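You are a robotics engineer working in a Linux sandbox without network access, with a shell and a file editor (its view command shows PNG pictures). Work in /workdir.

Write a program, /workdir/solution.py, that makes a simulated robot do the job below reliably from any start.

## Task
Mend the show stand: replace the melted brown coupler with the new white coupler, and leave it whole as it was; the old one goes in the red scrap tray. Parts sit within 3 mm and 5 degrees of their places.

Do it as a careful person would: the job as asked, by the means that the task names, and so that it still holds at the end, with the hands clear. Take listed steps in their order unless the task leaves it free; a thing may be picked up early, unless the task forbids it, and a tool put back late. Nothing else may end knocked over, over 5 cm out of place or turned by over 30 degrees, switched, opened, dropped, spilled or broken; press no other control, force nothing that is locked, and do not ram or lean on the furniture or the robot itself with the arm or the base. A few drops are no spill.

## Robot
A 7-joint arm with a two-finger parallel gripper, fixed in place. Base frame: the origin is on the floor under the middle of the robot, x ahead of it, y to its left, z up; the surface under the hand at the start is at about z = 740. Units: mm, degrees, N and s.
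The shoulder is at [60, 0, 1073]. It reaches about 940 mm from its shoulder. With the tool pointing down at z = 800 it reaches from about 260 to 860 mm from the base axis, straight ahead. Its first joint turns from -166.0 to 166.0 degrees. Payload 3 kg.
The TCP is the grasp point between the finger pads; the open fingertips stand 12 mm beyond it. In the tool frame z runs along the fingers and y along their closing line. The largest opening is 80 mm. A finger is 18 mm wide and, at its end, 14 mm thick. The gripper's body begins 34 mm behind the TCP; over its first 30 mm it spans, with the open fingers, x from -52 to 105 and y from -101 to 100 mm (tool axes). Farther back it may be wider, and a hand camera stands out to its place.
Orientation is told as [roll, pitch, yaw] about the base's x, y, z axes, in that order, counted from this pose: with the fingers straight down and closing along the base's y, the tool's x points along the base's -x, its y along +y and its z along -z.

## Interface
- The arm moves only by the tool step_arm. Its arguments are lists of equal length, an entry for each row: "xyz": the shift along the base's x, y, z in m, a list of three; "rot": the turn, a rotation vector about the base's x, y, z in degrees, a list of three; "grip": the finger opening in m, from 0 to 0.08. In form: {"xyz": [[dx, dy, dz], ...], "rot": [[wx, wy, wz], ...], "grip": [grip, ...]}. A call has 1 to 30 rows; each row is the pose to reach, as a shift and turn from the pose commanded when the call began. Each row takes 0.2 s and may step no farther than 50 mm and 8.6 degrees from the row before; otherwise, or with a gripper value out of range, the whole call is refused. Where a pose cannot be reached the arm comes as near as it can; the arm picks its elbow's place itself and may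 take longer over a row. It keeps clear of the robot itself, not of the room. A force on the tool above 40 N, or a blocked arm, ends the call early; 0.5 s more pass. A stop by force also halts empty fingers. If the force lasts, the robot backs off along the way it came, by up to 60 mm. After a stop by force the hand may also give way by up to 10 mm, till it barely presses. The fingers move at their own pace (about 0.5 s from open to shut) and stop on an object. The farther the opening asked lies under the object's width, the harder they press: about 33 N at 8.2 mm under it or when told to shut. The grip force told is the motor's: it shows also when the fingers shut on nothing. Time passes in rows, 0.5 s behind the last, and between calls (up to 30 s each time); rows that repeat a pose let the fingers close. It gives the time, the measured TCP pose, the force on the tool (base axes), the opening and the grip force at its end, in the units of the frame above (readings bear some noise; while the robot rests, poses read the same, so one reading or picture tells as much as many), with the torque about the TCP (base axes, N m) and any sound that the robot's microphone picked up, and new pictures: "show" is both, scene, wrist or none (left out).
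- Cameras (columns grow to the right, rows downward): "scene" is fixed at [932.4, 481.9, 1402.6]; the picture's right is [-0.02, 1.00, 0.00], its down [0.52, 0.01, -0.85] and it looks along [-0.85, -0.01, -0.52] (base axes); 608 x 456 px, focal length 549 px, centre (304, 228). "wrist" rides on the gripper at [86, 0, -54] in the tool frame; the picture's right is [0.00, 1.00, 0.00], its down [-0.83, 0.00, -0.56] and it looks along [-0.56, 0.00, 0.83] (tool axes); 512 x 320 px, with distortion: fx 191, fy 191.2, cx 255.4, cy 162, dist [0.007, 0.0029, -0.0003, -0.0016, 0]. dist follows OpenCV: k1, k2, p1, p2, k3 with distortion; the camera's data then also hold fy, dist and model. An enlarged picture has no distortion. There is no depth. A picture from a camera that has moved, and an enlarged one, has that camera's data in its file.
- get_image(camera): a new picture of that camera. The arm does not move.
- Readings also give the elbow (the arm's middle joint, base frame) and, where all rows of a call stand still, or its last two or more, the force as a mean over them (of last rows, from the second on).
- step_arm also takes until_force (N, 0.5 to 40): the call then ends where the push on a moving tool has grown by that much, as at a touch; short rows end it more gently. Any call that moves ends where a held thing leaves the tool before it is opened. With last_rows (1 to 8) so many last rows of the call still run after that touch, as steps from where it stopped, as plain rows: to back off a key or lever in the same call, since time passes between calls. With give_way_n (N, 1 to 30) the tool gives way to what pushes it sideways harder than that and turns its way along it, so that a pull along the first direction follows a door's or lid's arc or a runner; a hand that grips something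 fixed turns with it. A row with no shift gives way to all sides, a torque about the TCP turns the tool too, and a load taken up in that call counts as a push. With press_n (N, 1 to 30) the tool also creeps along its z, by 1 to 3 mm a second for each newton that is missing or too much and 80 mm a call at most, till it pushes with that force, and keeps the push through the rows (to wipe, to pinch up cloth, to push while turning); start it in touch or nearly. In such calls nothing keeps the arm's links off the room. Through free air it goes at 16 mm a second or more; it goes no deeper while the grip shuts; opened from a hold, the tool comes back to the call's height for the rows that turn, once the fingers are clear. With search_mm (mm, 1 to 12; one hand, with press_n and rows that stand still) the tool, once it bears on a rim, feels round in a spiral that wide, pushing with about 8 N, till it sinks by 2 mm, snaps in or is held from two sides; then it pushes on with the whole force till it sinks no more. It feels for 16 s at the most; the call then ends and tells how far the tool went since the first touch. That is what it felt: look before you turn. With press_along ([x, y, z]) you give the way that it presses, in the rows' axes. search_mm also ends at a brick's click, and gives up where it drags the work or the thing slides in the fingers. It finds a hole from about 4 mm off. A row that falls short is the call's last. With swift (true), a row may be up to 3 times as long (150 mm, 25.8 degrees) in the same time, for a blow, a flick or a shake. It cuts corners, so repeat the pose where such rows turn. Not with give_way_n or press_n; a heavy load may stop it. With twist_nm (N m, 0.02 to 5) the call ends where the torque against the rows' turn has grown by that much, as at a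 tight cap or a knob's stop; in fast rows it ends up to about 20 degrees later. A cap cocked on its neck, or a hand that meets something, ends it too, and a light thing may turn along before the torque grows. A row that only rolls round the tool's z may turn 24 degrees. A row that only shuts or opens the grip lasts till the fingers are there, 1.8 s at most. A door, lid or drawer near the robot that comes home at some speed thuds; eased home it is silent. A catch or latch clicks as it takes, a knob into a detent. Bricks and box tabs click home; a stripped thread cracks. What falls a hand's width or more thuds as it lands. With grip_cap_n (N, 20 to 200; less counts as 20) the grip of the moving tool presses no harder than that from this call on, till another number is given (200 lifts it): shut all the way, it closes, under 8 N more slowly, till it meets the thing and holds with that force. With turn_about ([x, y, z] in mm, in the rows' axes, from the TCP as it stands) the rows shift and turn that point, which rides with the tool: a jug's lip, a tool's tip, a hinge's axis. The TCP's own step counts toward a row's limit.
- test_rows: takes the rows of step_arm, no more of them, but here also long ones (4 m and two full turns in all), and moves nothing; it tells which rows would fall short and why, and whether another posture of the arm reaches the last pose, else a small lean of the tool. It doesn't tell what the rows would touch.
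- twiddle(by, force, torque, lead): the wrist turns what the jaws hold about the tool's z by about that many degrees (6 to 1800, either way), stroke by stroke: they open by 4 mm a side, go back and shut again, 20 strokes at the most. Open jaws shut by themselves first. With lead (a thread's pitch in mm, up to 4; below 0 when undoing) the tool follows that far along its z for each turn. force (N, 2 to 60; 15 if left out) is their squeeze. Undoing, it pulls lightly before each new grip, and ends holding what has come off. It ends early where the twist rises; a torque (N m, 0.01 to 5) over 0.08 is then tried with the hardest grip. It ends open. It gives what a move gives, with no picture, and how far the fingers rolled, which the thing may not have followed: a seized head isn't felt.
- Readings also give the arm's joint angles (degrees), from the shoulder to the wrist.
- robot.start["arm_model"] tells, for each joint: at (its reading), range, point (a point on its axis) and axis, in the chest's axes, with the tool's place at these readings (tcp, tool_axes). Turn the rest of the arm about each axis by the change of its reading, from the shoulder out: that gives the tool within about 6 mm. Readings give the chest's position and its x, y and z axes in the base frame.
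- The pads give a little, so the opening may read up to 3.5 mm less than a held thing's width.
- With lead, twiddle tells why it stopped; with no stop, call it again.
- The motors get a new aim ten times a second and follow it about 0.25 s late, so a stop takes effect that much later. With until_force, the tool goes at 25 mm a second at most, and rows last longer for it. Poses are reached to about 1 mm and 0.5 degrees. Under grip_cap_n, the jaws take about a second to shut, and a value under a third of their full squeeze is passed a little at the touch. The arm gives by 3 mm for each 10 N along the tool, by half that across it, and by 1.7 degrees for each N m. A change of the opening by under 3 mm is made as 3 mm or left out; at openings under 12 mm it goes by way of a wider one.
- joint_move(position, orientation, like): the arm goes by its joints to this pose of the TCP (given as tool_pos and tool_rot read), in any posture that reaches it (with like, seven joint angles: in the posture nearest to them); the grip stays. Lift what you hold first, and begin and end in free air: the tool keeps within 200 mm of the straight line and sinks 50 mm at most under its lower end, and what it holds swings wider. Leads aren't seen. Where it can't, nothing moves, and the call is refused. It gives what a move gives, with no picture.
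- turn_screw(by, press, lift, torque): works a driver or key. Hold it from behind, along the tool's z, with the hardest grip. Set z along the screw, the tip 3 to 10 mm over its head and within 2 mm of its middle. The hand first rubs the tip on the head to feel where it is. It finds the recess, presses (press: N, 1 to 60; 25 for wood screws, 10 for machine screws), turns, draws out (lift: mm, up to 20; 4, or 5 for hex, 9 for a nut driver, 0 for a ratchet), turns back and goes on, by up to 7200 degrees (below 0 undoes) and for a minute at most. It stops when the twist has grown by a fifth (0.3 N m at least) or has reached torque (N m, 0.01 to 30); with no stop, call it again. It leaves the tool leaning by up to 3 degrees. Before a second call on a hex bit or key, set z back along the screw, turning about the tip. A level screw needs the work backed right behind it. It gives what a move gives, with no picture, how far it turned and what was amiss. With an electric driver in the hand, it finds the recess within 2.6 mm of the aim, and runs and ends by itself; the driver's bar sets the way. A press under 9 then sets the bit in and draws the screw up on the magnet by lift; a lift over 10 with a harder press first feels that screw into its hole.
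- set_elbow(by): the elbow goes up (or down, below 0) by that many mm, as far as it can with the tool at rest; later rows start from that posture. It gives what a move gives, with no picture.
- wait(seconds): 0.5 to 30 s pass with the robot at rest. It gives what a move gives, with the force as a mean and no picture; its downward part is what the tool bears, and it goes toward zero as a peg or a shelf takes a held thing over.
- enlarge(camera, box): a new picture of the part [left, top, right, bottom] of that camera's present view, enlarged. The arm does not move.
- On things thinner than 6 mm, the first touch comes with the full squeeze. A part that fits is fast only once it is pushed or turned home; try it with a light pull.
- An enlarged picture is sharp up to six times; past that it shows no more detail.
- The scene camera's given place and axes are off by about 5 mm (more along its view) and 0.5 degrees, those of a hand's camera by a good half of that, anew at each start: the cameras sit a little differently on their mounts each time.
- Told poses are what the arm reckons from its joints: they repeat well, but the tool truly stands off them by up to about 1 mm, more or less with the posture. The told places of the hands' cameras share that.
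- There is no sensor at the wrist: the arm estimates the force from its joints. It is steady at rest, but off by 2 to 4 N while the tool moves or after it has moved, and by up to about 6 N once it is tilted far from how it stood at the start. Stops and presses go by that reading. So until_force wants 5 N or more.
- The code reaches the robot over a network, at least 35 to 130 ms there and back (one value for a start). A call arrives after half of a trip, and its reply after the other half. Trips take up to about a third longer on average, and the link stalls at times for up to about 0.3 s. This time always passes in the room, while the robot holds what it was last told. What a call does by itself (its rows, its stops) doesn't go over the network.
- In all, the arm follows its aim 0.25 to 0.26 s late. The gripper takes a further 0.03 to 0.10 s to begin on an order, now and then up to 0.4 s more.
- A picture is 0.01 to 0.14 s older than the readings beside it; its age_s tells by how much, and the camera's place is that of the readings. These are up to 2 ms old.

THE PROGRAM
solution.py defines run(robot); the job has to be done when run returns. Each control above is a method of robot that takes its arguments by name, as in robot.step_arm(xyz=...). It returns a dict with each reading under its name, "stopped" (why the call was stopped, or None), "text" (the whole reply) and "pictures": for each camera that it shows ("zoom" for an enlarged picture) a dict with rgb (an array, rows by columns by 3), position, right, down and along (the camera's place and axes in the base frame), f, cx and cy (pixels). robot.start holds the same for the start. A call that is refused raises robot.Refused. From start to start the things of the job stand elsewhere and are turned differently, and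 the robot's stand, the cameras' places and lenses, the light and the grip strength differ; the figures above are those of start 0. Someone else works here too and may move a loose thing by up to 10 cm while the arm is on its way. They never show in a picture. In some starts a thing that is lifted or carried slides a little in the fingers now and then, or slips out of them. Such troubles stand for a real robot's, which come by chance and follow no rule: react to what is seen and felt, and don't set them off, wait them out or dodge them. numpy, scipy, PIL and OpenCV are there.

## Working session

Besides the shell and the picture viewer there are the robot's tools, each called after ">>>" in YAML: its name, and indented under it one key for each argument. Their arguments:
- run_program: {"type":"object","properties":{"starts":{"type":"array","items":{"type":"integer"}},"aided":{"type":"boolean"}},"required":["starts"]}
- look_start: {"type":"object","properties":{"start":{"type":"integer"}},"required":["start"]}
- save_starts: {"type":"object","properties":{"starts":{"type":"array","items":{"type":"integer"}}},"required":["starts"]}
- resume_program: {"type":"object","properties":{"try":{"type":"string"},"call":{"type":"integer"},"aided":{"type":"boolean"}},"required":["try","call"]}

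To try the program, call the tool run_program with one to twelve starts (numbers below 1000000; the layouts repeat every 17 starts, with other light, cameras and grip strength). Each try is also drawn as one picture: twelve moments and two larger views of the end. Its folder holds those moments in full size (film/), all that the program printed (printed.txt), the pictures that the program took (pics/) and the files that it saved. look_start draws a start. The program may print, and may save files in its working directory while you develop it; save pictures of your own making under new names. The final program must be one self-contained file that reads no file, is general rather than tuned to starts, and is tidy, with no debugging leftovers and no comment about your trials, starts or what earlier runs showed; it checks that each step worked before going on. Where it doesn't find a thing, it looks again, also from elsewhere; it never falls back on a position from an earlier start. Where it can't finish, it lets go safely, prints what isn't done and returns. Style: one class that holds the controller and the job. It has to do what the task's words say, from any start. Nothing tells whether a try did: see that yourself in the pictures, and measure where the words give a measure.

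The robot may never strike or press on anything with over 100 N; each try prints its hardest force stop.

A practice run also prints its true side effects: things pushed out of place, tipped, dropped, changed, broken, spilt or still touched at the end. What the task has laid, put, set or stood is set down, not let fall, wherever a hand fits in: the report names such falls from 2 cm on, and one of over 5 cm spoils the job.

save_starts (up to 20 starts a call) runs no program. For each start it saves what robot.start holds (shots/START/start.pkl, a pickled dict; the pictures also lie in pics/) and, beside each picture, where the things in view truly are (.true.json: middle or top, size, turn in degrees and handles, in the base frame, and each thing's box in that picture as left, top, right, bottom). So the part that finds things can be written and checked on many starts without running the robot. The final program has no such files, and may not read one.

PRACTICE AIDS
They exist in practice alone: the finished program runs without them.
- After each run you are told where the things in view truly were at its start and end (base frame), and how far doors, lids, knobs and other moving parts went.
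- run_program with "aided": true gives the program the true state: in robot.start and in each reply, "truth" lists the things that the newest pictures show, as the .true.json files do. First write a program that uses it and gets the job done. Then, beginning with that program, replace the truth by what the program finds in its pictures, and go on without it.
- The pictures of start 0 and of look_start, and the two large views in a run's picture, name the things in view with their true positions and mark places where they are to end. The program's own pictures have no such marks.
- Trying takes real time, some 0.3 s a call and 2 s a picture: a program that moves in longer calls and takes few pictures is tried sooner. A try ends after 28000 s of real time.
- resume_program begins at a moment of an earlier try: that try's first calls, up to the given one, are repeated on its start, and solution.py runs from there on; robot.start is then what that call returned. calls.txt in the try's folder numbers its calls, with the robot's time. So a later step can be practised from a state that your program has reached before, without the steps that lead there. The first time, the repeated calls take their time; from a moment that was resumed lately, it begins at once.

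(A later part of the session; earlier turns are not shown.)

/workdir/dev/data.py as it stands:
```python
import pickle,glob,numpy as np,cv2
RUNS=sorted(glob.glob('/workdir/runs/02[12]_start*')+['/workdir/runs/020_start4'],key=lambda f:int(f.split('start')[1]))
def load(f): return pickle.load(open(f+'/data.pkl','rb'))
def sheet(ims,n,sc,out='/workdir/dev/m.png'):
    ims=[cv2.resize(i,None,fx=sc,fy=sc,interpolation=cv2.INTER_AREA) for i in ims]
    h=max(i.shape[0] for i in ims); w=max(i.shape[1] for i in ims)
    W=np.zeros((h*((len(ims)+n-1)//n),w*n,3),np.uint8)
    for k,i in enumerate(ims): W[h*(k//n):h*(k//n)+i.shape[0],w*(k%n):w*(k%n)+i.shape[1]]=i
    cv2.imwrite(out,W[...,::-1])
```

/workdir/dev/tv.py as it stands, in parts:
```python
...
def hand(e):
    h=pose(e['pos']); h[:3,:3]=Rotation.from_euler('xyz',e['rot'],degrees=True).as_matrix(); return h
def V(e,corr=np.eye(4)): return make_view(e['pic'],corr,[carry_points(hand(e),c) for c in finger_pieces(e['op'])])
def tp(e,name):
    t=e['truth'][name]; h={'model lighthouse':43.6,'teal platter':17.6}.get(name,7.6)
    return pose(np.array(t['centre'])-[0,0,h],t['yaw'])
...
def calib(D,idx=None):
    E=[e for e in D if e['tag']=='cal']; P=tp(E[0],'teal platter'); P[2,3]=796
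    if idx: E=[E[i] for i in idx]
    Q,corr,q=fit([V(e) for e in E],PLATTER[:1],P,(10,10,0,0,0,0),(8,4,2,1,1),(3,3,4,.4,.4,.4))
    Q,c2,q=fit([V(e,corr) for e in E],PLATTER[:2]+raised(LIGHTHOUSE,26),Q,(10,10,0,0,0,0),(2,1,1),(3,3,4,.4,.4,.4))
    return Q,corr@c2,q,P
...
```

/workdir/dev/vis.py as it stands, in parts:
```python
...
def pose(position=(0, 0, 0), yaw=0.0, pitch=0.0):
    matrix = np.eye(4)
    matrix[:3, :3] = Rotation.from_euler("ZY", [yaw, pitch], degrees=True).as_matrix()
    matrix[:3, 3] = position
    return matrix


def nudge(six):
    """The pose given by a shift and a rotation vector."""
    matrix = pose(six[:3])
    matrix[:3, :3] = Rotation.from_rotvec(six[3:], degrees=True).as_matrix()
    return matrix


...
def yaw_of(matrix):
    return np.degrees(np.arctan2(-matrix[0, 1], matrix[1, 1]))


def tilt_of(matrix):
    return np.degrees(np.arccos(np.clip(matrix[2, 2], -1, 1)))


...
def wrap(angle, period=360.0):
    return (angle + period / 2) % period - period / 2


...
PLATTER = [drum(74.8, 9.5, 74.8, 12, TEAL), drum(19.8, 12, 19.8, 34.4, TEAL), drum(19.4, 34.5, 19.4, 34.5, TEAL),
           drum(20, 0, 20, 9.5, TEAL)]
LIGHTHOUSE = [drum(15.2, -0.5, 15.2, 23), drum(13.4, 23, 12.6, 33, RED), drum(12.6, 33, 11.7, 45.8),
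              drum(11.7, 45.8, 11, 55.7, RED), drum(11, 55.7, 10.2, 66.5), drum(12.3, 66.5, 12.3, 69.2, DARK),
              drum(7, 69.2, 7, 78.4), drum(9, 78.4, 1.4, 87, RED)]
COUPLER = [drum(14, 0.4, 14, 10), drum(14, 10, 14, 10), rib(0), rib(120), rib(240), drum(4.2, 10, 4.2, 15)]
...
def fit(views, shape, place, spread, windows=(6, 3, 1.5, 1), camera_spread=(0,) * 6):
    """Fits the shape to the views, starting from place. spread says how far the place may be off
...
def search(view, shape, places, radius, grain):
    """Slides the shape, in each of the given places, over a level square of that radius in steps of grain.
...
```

View /workdir/dev/m.png

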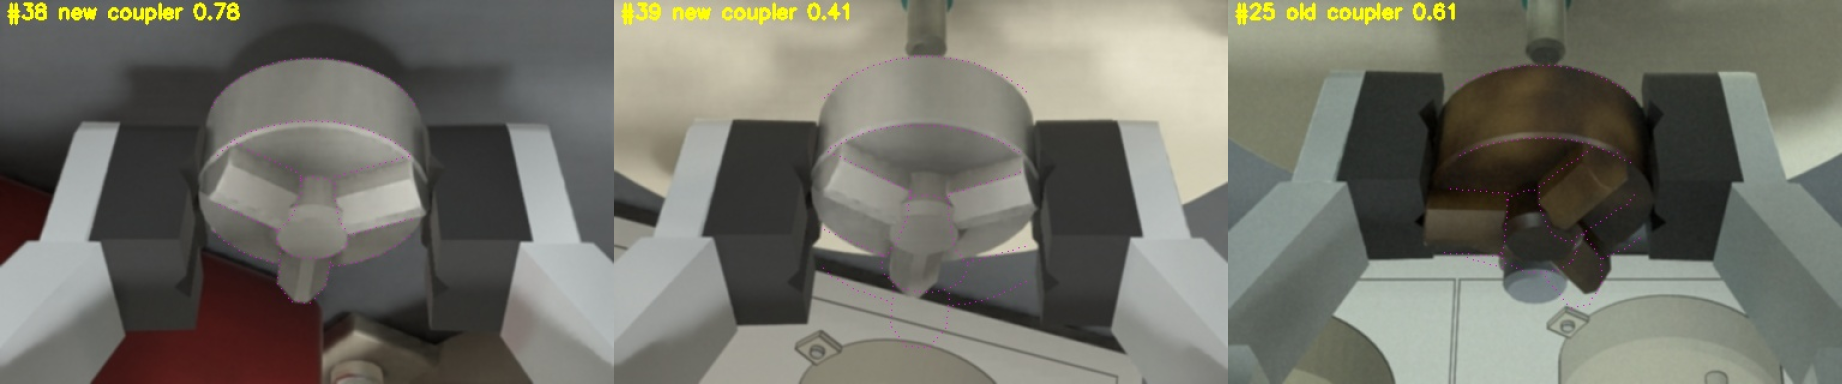

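```bash
cd /workdir/dev
cat >> vis.py <<'E'


def recognise(view, part, places, free):
    """The part's pose in a close view, near one of the places, and how well the view bears it out.
    Its height and lean stay those of that place, unless they are free and others fit clearly better."""
    turns = np.arange(-part.period / 2, part.period / 2, 10) if part.ribbed else (0,)
    starts = places[:1] + search(view, part.shape, [place @ pose(yaw=turn) for place in places for turn in turns],
                                 3 * part.grain, part.grain / 3)[:3]
    results = []
    for start in starts:
        place, _, quality = fit([view], part.shape, start, (6, 6, 0, 0, 0, 10 * part.ribbed), part.windows[-3:])
        results.append((quality + 0.04, quality, place))
        if free:
            place, _, quality = fit([view], part.shape, place, (4, 4, 4, 4, 4, 10 * part.ribbed), part.windows)
            results.append((quality, quality, place))
    _, quality, place = max(results, key=lambda result: result[0])
    return place, quality
E
cat > t9.py <<'E'
from tv import *
import sys,collections,time
rng=np.random.default_rng(1)
S=collections.defaultdict(list)
PT={'lh':('model lighthouse',SimpleNamespace(shape=LIGHTHOUSE,grain=2.5,ribbed=False,period=15,windows=(3,1.5,1))),
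    'pl':('teal platter',SimpleNamespace(shape=PLATTER,grain=8,ribbed=False,period=120,windows=(12,6,3,1.5,1))),
    'ol':('melted brown coupler',SimpleNamespace(shape=COUPLER,grain=3,ribbed=True,period=120,windows=(1.5,1,.7))),
    'ne':('new white coupler',SimpleNamespace(shape=COUPLER,grain=3,ribbed=True,period=120,windows=(1.5,1,.7)))}
for f in RUNS:
  D=load(f)['data']; Q,corr,q,P0=calib(D)
  for e in D:
    t=e['tag']
    if 'hand' in t and PT[t[:2]][0] in e['truth']:
        n,part=PT[t[:2]]; v=V(e,corr); P=tp(e,n); H=hand(e)
        if e['truth'][n]['tilt']>1: continue
        R,_,q0=fit([v],part.shape,P,(2,2,2,0,0,5*part.ribbed),(1.5,1,.7)); L=np.linalg.inv(H)@R
        for kind in('still','slid'):
            d=(0,0,0,0,0,0) if kind=='still' else (rng.uniform(-4,4),0,rng.uniform(0,18 if t[:2]=='pl' else 6),0,rng.uniform(-8,8),0)
            g=nudge(np.r_[d[:3],0,0,0])@L; g[:3,:3]=nudge(np.array(d,float))[:3,:3]@L[:3,:3]
            t0=time.time(); G,q=recognise(v,part,[H@pose((0,0,-s))@g for s in ((0,6,12,18) if t[:2]=='pl' else (0,2,4,6))],True)
            S[t[:2]+kind].append(np.r_[(H[:3,:3].T@(G-R)[:3,3]),wrap(yaw_of(G)-yaw_of(R),120)*part.ribbed,tilt_of(G),q,time.time()-t0])
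np.set_printoptions(precision=2,suppress=True,linewidth=200,floatmode='fixed',sign=' ')
for t,a in S.items():
    a=np.array(a); print(f'{t:10s}',len(a),a.mean(0),a.std(0)[:5],np.abs(a).max(0)[:5],'qmin',a[:,5].min().round(2))
E
time python3 t9.py; grep -n "until_force\|press_n" ../runs/027_start1/calls.txt | cut -c1-200 | tail -12
```

```text
lhstill    54 [ 0.24 -0.02  0.94  0.00  1.34  0.78  0.27] [ 0.17  0.22  0.50  0.00  0.64] [ 0.74  0.79  2.37  0.00  3.11] qmin 0.68
lhslid     54 [ 0.28 -0.01  1.11  0.00  1.71  0.77  0.28] [ 0.38  0.22  0.65  0.00  0.57] [ 1.80  0.75  2.58  0.00  3.31] qmin 0.5
plstill    53 [-0.01 -0.01 -0.00  0.00  0.06  0.85  0.29] [ 0.03  0.05  0.05  0.00  0.15] [ 0.21  0.22  0.33  0.00  0.60] qmin 0.71
plslid     53 [-0.02 -0.00 -0.01  0.00  0.18  0.85  0.31] [ 0.04  0.06  0.08  0.00  0.14] [ 0.24  0.28  0.34  0.00  0.59] qmin 0.76
olstill    36 [ 0.23 -0.04 -0.16  0.25  0.58  0.67  0.56] [ 1.19  0.14  0.67  0.37  0.97] [ 3.75  0.46  2.00  1.16  2.92] qmin 0.59
olslid     36 [-0.36 -0.13  0.14  0.08  1.74  0.67  0.57] [ 0.80  0.19  0.56  0.60  1.00] [ 1.91  0.51  2.16  1.77  4.49] qmin 0.56
nestill    34 [ 0.06 -0.01 -0.03 -0.09  0.40  0.69  0.55] [ 0.30  0.07  0.18  0.29  0.61] [ 1.30  0.23  0.88  0.97  2.61] qmin 0.63
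neslid     34 [ 0.49  0.05 -0.19  0.88  1.58  0.66  0.57] [  2.38   0.28   1.83  10.30   1.63] [  9.26   1.14   6.83  52.63   6.68] qmin 0.41
real	2m32.023s
user	2m35.179s
sys	0m0.404s
```

```bash
cd /workdir/dev; cat build.sh; wc -l vis.py job.py trace.py; cat vis.py
```

```text
cd /workdir/dev; cat vis.py job.py > ../solution.py; [ "$1" = dbg ] && cat trace.py >> ../solution.py; [ -n "$2" ] && cat $2 >> ../solution.py; python3 -m pyflakes ../solution.py 2>/dev/null; python3 -c "import ast;ast.parse(open('../solution.py').read())"; wc -l ../solution.py
  368 vis.py
  635 job.py
   47 trace.py
 1050 total
"""Mends the show stand: swaps its melted coupler for the new one and builds it up again.

Lengths are in mm and angles in degrees. A pose is a 4 x 4 matrix in the base frame; a part's
own frame lies in the middle of its underside, with z up its axis.
"""
from contextlib import suppress
from types import SimpleNamespace

import cv2
import numpy as np
from scipy import ndimage
from scipy.optimize import least_squares
from scipy.spatial.transform import Rotation


# ---------------------------------------------------------------- poses

def pose(position=(0, 0, 0), yaw=0.0, pitch=0.0):
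    matrix = np.eye(4)
    matrix[:3, :3] = Rotation.from_euler("ZY", [yaw, pitch], degrees=True).as_matrix()
    matrix[:3, 3] = position
    return matrix


def nudge(six):
    """The pose given by a shift and a rotation vector."""
    matrix = pose(six[:3])
    matrix[:3, :3] = Rotation.from_rotvec(six[3:], degrees=True).as_matrix()
    return matrix


def carry_points(matrix, points):
    return np.asarray(points) @ matrix[:3, :3].T + matrix[:3, 3]


def yaw_of(matrix):
    return np.degrees(np.arctan2(-matrix[0, 1], matrix[1, 1]))


def tilt_of(matrix):
    return np.degrees(np.arccos(np.clip(matrix[2, 2], -1, 1)))


def levelled(matrix, limit=4):
    """The pose set upright, if it leans by less than the limit."""
    return pose(matrix[:3, 3], yaw_of(matrix)) if tilt_of(matrix) < limit else matrix


def apart(a, b):
    """The level distance between two poses."""
    return np.linalg.norm(a[:2, 3] - b[:2, 3])


def wrap(angle, period=360.0):
    return (angle + period / 2) % period - period / 2


# ---------------------------------------------------------------- shapes
# A shape is a list of convex pieces: corners, tint (brightness, teal, red), and the level
# along the axis, which says what hides what.

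PLAIN, LIGHT, DARK, TEAL, RED = (0, 0, 0), (1, 0, 0), (-1, 0, 0), (0, 1, 0), (0, 0, 1)


def circle(radius, z, count=48):
    angles = np.linspace(0, 2 * np.pi, count, endpoint=False)
    return np.c_[radius * np.cos(angles), radius * np.sin(angles), np.full(count, z)]


def drum(r0, z0, r1, z1, tint=PLAIN):
    return np.vstack([circle(r0, z0), circle(r1, z1)]), tint, (z0 + z1) / 2


def box(xs, ys, zs):
    return np.array([(x, y, z) for x in xs for y in ys for z in zs], float)


def rib(yaw):
    corners = np.vstack([box((4, 13.6), (-3, 3), (10, 12.8)), box((4, 13.6), (-1.2, 1.2), (15,))])
    return carry_points(pose(yaw=yaw), corners), PLAIN, 12.5


def slab(length, width, z0, z1, tint):
    """A block with rounded upright edges."""
    centres = box((4 - length / 2, length / 2 - 4), (4 - width / 2, width / 2 - 4), (z0, z1))
    return (centres[:, None] + circle(4, 0, 16)).reshape(-1, 3), tint, (z0 + z1) / 2


def raised(shape, height):
    return [(corners + (0, 0, height), tint, level + height) for corners, tint, level in shape]


PLATTER = [drum(74.8, 9.5, 74.8, 12, TEAL), drum(19.8, 12, 19.8, 34.4, TEAL), drum(19.4, 34.5, 19.4, 34.5, TEAL),
           drum(20, 0, 20, 9.5, TEAL)]
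LIGHTHOUSE = [drum(15.2, -0.5, 15.2, 23), drum(13.4, 23, 12.6, 33, RED), drum(12.6, 33, 11.7, 45.8),
              drum(11.7, 45.8, 11, 55.7, RED), drum(11, 55.7, 10.2, 66.5), drum(12.3, 66.5, 12.3, 69.2, DARK),
              drum(7, 69.2, 7, 78.4), drum(9, 78.4, 1.4, 87, RED)]
COUPLER = [drum(14, 0.4, 14, 10), drum(14, 10, 14, 10), rib(0), rib(120), rib(240), drum(4.2, 10, 4.2, 15)]
TRAY = [slab(98, 78, 0, 30, RED)]
TRAY_WALLS = [slab(100, 80, 0, 4, RED)] + [(box(xs, ys, (0, 30)), RED, 15) for xs, ys in (
    ((-50, -47), (-40, 40)), ((47, 50), (-40, 40)), ((-50, 50), (-40, -37)), ((-50, 50), (37, 40)))]
BASE = [drum(85, 0, 85, 39), drum(106, 0, 106, 1)]
DISPLAY = PLATTER[:2] + raised(LIGHTHOUSE, 26)


def finger_pieces(opening):
    """The fingers and the palm in the hand's frame: z up, the camera on the side of -x."""
    pieces = [box((-32, 32), (-101, 101), (34, 60))]
    for side in (-1, 1):
        near = opening / 2
        pad = box((-9.5, 9.5), (side * near, side * (near + 14.5)), (-12.5, 9))
        shank = np.vstack([box((-9.5, 9.5), (side * (near + 6), side * (near + 16)), (4,)),
                           box((-11, 11), (side * (near + 8), side * (near + 32)), (34,))])
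        pieces += [pad, shank]
    return pieces


def placed(shape, place):
    """The corners of the shape's pieces when it stands at the place."""
    return [carry_points(place, piece[0]) for piece in shape]


def block(xs, ys, zs, spacing=8):
    """Points that fill a box."""
    return box(*(np.linspace(*ends, 2 + int(abs(ends[1] - ends[0]) / spacing)) for ends in (xs, ys, zs)))


def filled(pieces):
    """Points on and within convex pieces."""
    return np.vstack([corners + share * (corners.mean(0) - corners) * (1, 1, 0)
                      for corners in pieces for share in np.linspace(0, 0.9, 7)])


def hand_points(opening):
    """Points that fill the fingers, the gripper's body, its camera and the wrist."""
    pieces = [block((-45, 45), (-101, 101), (34, 100)), block((-105, 52), (-26, 26), (34, 90)),
              block((-60, 60), (-60, 60), (100, 160), 15), block((-105, 105), (-105, 105), (160, 260), 20)]
    for side in (-1, 1):
        for z in range(-12, 35, 4):
            inner, outer = np.interp(z, (9, 10, 34), (0, 6, 8)), np.interp(z, (4, 34), (14, 32))
            pieces.append(block((-9, 9), (side * (opening / 2 + inner), side * (opening / 2 + outer)), (z, z), 5))
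    return np.vstack(pieces)


# ---------------------------------------------------------------- pictures

def camera_of(picture):
    camera = pose(picture["position"])
    camera[:3, :3] = Rotation.from_matrix(np.array([picture[k] for k in ("right", "down", "along")]).T).as_matrix()
    return camera


def make_view(picture, correction=np.eye(4), blockers=()):
    """A picture without distortion, with its camera's pose, its tints, and what the blockers hide in it."""
    rgb = np.asarray(picture["rgb"], np.float32)
    if picture.get("dist") is not None:
        lens, ideal = (np.array([[picture["f"], 0, picture["cx"]], [0, fy, picture["cy"]], [0, 0, 1]])
                       for fy in (picture.get("fy", picture["f"]), picture["f"]))
        table, _ = cv2.initUndistortRectifyMap(lens, np.asarray(picture["dist"], float), None, ideal,
                                               rgb.shape[1::-1], cv2.CV_32FC2)
        rgb = cv2.remap(rgb, table, None, cv2.INTER_LINEAR, borderMode=cv2.BORDER_REPLICATE)
    rgb = cv2.GaussianBlur(rgb, (0, 0), 0.8)
    r, g, b = cv2.split(rgb)
    total = r + g + b + 30
    tints = cv2.merge([np.log(total), 4 * (np.minimum(g, b) - r) / total, 4 * (r - np.maximum(g, b)) / total])
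    view = SimpleNamespace(camera=camera_of(picture) @ correction, f=picture["f"], rgb=rgb, tints=tints,
                           centre=np.array([picture["cx"], picture["cy"]]) - 0.5)
    view.hidden = silhouette(view, blockers)
    return view


def silhouette(view, pieces):
    """The pixels that convex pieces, given by their corners, cover."""
    mask = np.zeros(view.tints.shape[:2], np.uint8)
    for corners in pieces:
        points = carry_points(np.linalg.inv(view.camera), corners)
        if points[:, 2].min() > 5:
            paint(mask, to_pixels(view, points), 1)
    return mask


def to_pixels(view, points):
    return view.f * points[..., :2] / np.maximum(points[..., 2:], 1) + view.centre


def project(view, points):
    return to_pixels(view, carry_points(np.linalg.inv(view.camera), points))


def paint(image, pixels, value):
    hull = cv2.convexHull(np.clip(pixels, -8000, 8000).astype(np.float32), returnPoints=False).ravel()
    cv2.fillConvexPoly(image, np.round(np.clip(pixels[hull], -8000, 8000) * 16).astype(np.int32), value, shift=4)
    return hull


def sample(image, pixels, outside=0.0, mode=cv2.INTER_LINEAR):
    """The image's values at a table of pixels."""
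    return cv2.remap(image, pixels.astype(np.float32), None, mode,
                     borderMode=cv2.BORDER_CONSTANT, borderValue=(outside,) * 4)


def visible_edges(view, shape, place):
    """Points on the shape's edges that the view shows: where on the shape, their pixels, the
    outward normals in the picture, and the step in tint to be expected from outside to inside."""
    to_camera = np.linalg.inv(view.camera) @ place
    eye = np.linalg.inv(to_camera)[:3, 3]
    order = sorted(range(len(shape)), key=lambda k: (-round(abs(shape[k][2] - eye[2]), 3),
                                                     -np.linalg.norm(shape[k][0].mean(0) - eye)))
    labels = np.zeros(view.hidden.shape, np.uint8)
    points, normals, owners = [], [], []
    for k in order:
        corners = shape[k][0]
        pixels = to_pixels(view, carry_points(to_camera, corners))
        ring = paint(labels, pixels, k + 1)
        after = np.roll(ring, -1)
        run = pixels[after] - pixels[ring]
        length = np.linalg.norm(run, axis=1) + 1e-9
        reach = np.r_[0, np.cumsum(length)]
        steps = np.arange(1, reach[-1], max(5, reach[-1] / 400))
        side = np.searchsorted(reach, steps, "right") - 1
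        share = ((steps - reach[side]) / length[side])[:, None]
        points.append(corners[ring[side]] * (1 - share) + corners[after[side]] * share)
        normals.append(run[side][:, ::-1] * (1, -1) / length[side, None])
        owners.append(np.full(len(side), k + 1))
    points, normals, owners = np.vstack(points), np.vstack(normals), np.concatenate(owners)
    if not len(points):
        return points, normals, normals, points
    labels[cv2.dilate(view.hidden, np.ones((5, 5), np.uint8)) > 0] = 255
    pixels = to_pixels(view, carry_points(to_camera, points))
    inner, outer = sample(labels, np.stack([pixels - 2 * normals, pixels + 2 * normals]), 255, cv2.INTER_NEAREST)
    keep = (inner == owners) & (outer != owners) & (outer != 255)
    tints = np.array([PLAIN] + [piece[1] for piece in shape], float)
    step = tints[inner[keep]] - tints[outer[keep]]
    step[step[:, 1:].any(axis=1), 0] = 0
    return points[keep], pixels[keep], normals[keep], step


def edge_strength(view, pixels, normals, step, reach):
    """For each edge point, how well the picture shows that edge at -reach .. reach pixels along its normal."""
    offsets = np.arange(-reach - 1, reach + 2)
    lines = pixels[:, None] + offsets[None, :, None] * normals[:, None]
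    along = 1.5 * normals[:, None, ::-1] * (1, -1)
    values = sum(sample(view.tints, lines + k * along, np.nan) for k in (-1, 0, 1)) / 3
    slope = np.nan_to_num(values[:, :-2] - values[:, 2:])
    tinted = np.einsum("nkc,nc->nk", slope, step)
    return np.where(step.any(axis=1)[:, None], tinted, 2 * np.abs(slope[..., 0]))


def match_edges(view, shape, place, window):
    """Pairs edge points of the shape with the picture's edges, looking window mm to either side."""
    points, pixels, normals, step = visible_edges(view, shape, place)
    scale = view.f / max(carry_points(np.linalg.inv(view.camera), place[:3, 3])[2], 30)
    if len(points) < 8:
        return SimpleNamespace(count=0, offsets=np.zeros(0), scale=scale)
    reach = int(np.clip(window * scale, 3, 90))
    strength = edge_strength(view, pixels, normals, step, reach)
    nearness = np.exp(-0.6 * np.linspace(-1, 1, 2 * reach + 1) ** 2)
    best = np.argmax((strength * nearness)[:, 1:-1], axis=1) + 1
    before, peak, after = (strength[np.arange(len(best)), best + k] for k in (-1, 0, 1))
    good = (peak > 0.07) & (peak >= before) & (peak >= after)
    offsets = best - reach + 0.5 * (after - before) / np.maximum(2 * peak - before - after, 1e-6)
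    targets = pixels + offsets[:, None] * normals
    return SimpleNamespace(count=len(points), points=points[good], normals=normals[good], targets=targets[good],
                           offsets=offsets[good], scale=scale)


def fit(views, shape, place, spread, windows=(6, 3, 1.5, 1), camera_spread=(0,) * 6):
    """Fits the shape to the views, starting from place. spread says how far the place may be off
    (a shift and a turn in its own axes, 0 for what is known), camera_spread the same of the camera.
    Gives the place, the camera's correction, and the share of the edges that the pictures bear out."""
    spread = np.array([*spread, *camera_spread], float)
    free = spread > 0
    values = np.zeros(12)

    def corrected():
        return [SimpleNamespace(**{**vars(view), "camera": view.camera @ nudge(values[6:])}) for view in views]

    def misfit(trial, matches, tolerance):
        values[free] = trial
        moved = place @ nudge(values[:6])
        errors = [((project(view, carry_points(moved, m.points)) - m.targets) * m.normals).sum(1)
                  / max(tolerance * m.scale, 0.5) for view, m in zip(corrected(), matches) if m.count]
        errors = np.concatenate(errors + [[]])
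        return np.r_[0.5 * np.sign(errors) * np.sqrt(np.log1p(errors ** 2)), trial / spread[free]]

    for window in windows:
        matches = [match_edges(view, shape, place @ nudge(values[:6]), window) for view in corrected()]
        values[free] = least_squares(misfit, values[free], args=(matches, window / 5), x_scale=spread[free],
                                     max_nfev=20).x
    place = place @ nudge(values[:6])
    matches = [match_edges(view, shape, place, 0) for view in corrected()]
    close = sum(np.sum(np.abs(m.offsets) < 1.6) for m in matches)
    return place, nudge(values[6:]), close / max(sum(m.count for m in matches), 40)


def outline(eye, shape, place, depth):
    """Points depth mm inside and outside the edges that the shape shows to the eye, and their steps in tint."""
    corners = np.vstack(placed(shape, place))
    middle = (corners.min(0) + corners.max(0)) / 2
    camera = pose(eye)
    camera[:3, :3] = Rotation.align_vectors([middle - eye], [(0, 0, 1)])[0].as_matrix()
    f = 40 * np.linalg.norm(middle - eye) / np.linalg.norm(corners - middle, axis=1).max()
    view = SimpleNamespace(camera=camera, f=f, centre=np.array([64, 64]), hidden=np.zeros((128, 128), np.uint8))
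    points, _, normals, step = visible_edges(view, shape, place)
    points, across = carry_points(place, points), depth * normals @ camera[:3, :2].T
    return points - across, points + across, step


def search(view, shape, places, radius, grain):
    """Slides the shape, in each of the given places, over a level square of that radius in steps of grain.
    Gives the few places where it matches the view best, the likeliest first."""
    tints = np.where(view.hidden[..., None] > 0, np.float32(np.nan), view.tints)
    patch = min(20 * grain, 2 * radius)
    steps = np.arange(-patch / 2, patch / 2 + grain, grain)
    shifts = box(steps, steps, (0,))
    count = int(np.ceil(2 * radius / patch))
    middles = patch * (np.arange(count) - (count - 1) / 2)
    found = []
    for middle in box(middles, middles, (0,)):
        for place in places:
            place = pose(middle) @ place
            near = project(view, place[:3, 3] + shifts)
            if not np.all((near > -40) & (near < np.add(view.hidden.shape[::-1], 40)), axis=1).any():
                continue
            inner, outer, step = outline(view.camera[:3, 3], shape, place, grain)
            contrast = (sample(tints, project(view, inner + shifts[:, None]), np.nan)
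                        - sample(tints, project(view, outer + shifts[:, None]), np.nan))
            strength = np.where(step.any(axis=1), (contrast * step).sum(-1) / 0.5, np.abs(contrast[..., 0]) / 0.25)
            score = np.nansum(np.tanh(strength), axis=1) / (0.7 * np.isfinite(strength).sum(1) + 0.3 * len(step))
            found.append((score.max(), pose(shifts[score.argmax()]) @ place))
    best = []
    for _, place in sorted(found, key=lambda entry: -entry[0]):
        if all(apart(place, other) > 4 * grain or not np.allclose(place[2], other[2]) for other in best):
            best.append(place)
        if len(best) == 5:
            break
    return best


def bare_mat(view, cells, centre):
    """Which of the table's cells the view shows as the even, unbroken mat round the centre."""
    pixels = project(view, cells)
    seen = sample(cv2.dilate(view.hidden, np.ones((7, 7), np.uint8)), pixels, 1, cv2.INTER_NEAREST) == 0
    tints = sample(cv2.GaussianBlur(view.tints, (0, 0), 0.7), pixels)
    ring = seen & (np.abs(np.linalg.norm(cells[..., :2] - centre, axis=-1) - 160) < 50)
    off = tints - np.median(tints[ring], axis=0)
    ripple = cv2.morphologyEx(tints, cv2.MORPH_GRADIENT, np.ones((3, 3), np.uint8)).max(axis=-1)
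    even = (seen & (ripple < 0.08 + 2 * np.median(ripple[ring])) & (np.abs(off[..., 1:]).max(axis=-1) < 0.13)
            & (off[..., 0] > -1) & (off[..., 0] < 0.45))
    labels, _ = ndimage.label(ndimage.binary_opening(even))
    return labels == 1 + np.bincount(labels[ring], minlength=2)[1:].argmax()


def recognise(view, part, places, free):
    """The part's pose in a close view, near one of the places, and how well the view bears it out.
    Its height and lean stay those of that place, unless they are free and others fit clearly better."""
    turns = np.arange(-part.period / 2, part.period / 2, 10) if part.ribbed else (0,)
    starts = places[:1] + search(view, part.shape, [place @ pose(yaw=turn) for place in places for turn in turns],
                                 3 * part.grain, part.grain / 3)[:3]
    results = []
    for start in starts:
        place, _, quality = fit([view], part.shape, start, (6, 6, 0, 0, 0, 10 * part.ribbed), part.windows[-3:])
        results.append((quality + 0.04, quality, place))
        if free:
            place, _, quality = fit([view], part.shape, place, (4, 4, 4, 4, 4, 10 * part.ribbed), part.windows)
            results.append((quality, quality, place))
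    _, quality, place = max(results, key=lambda result: result[0])
    return place, quality
```

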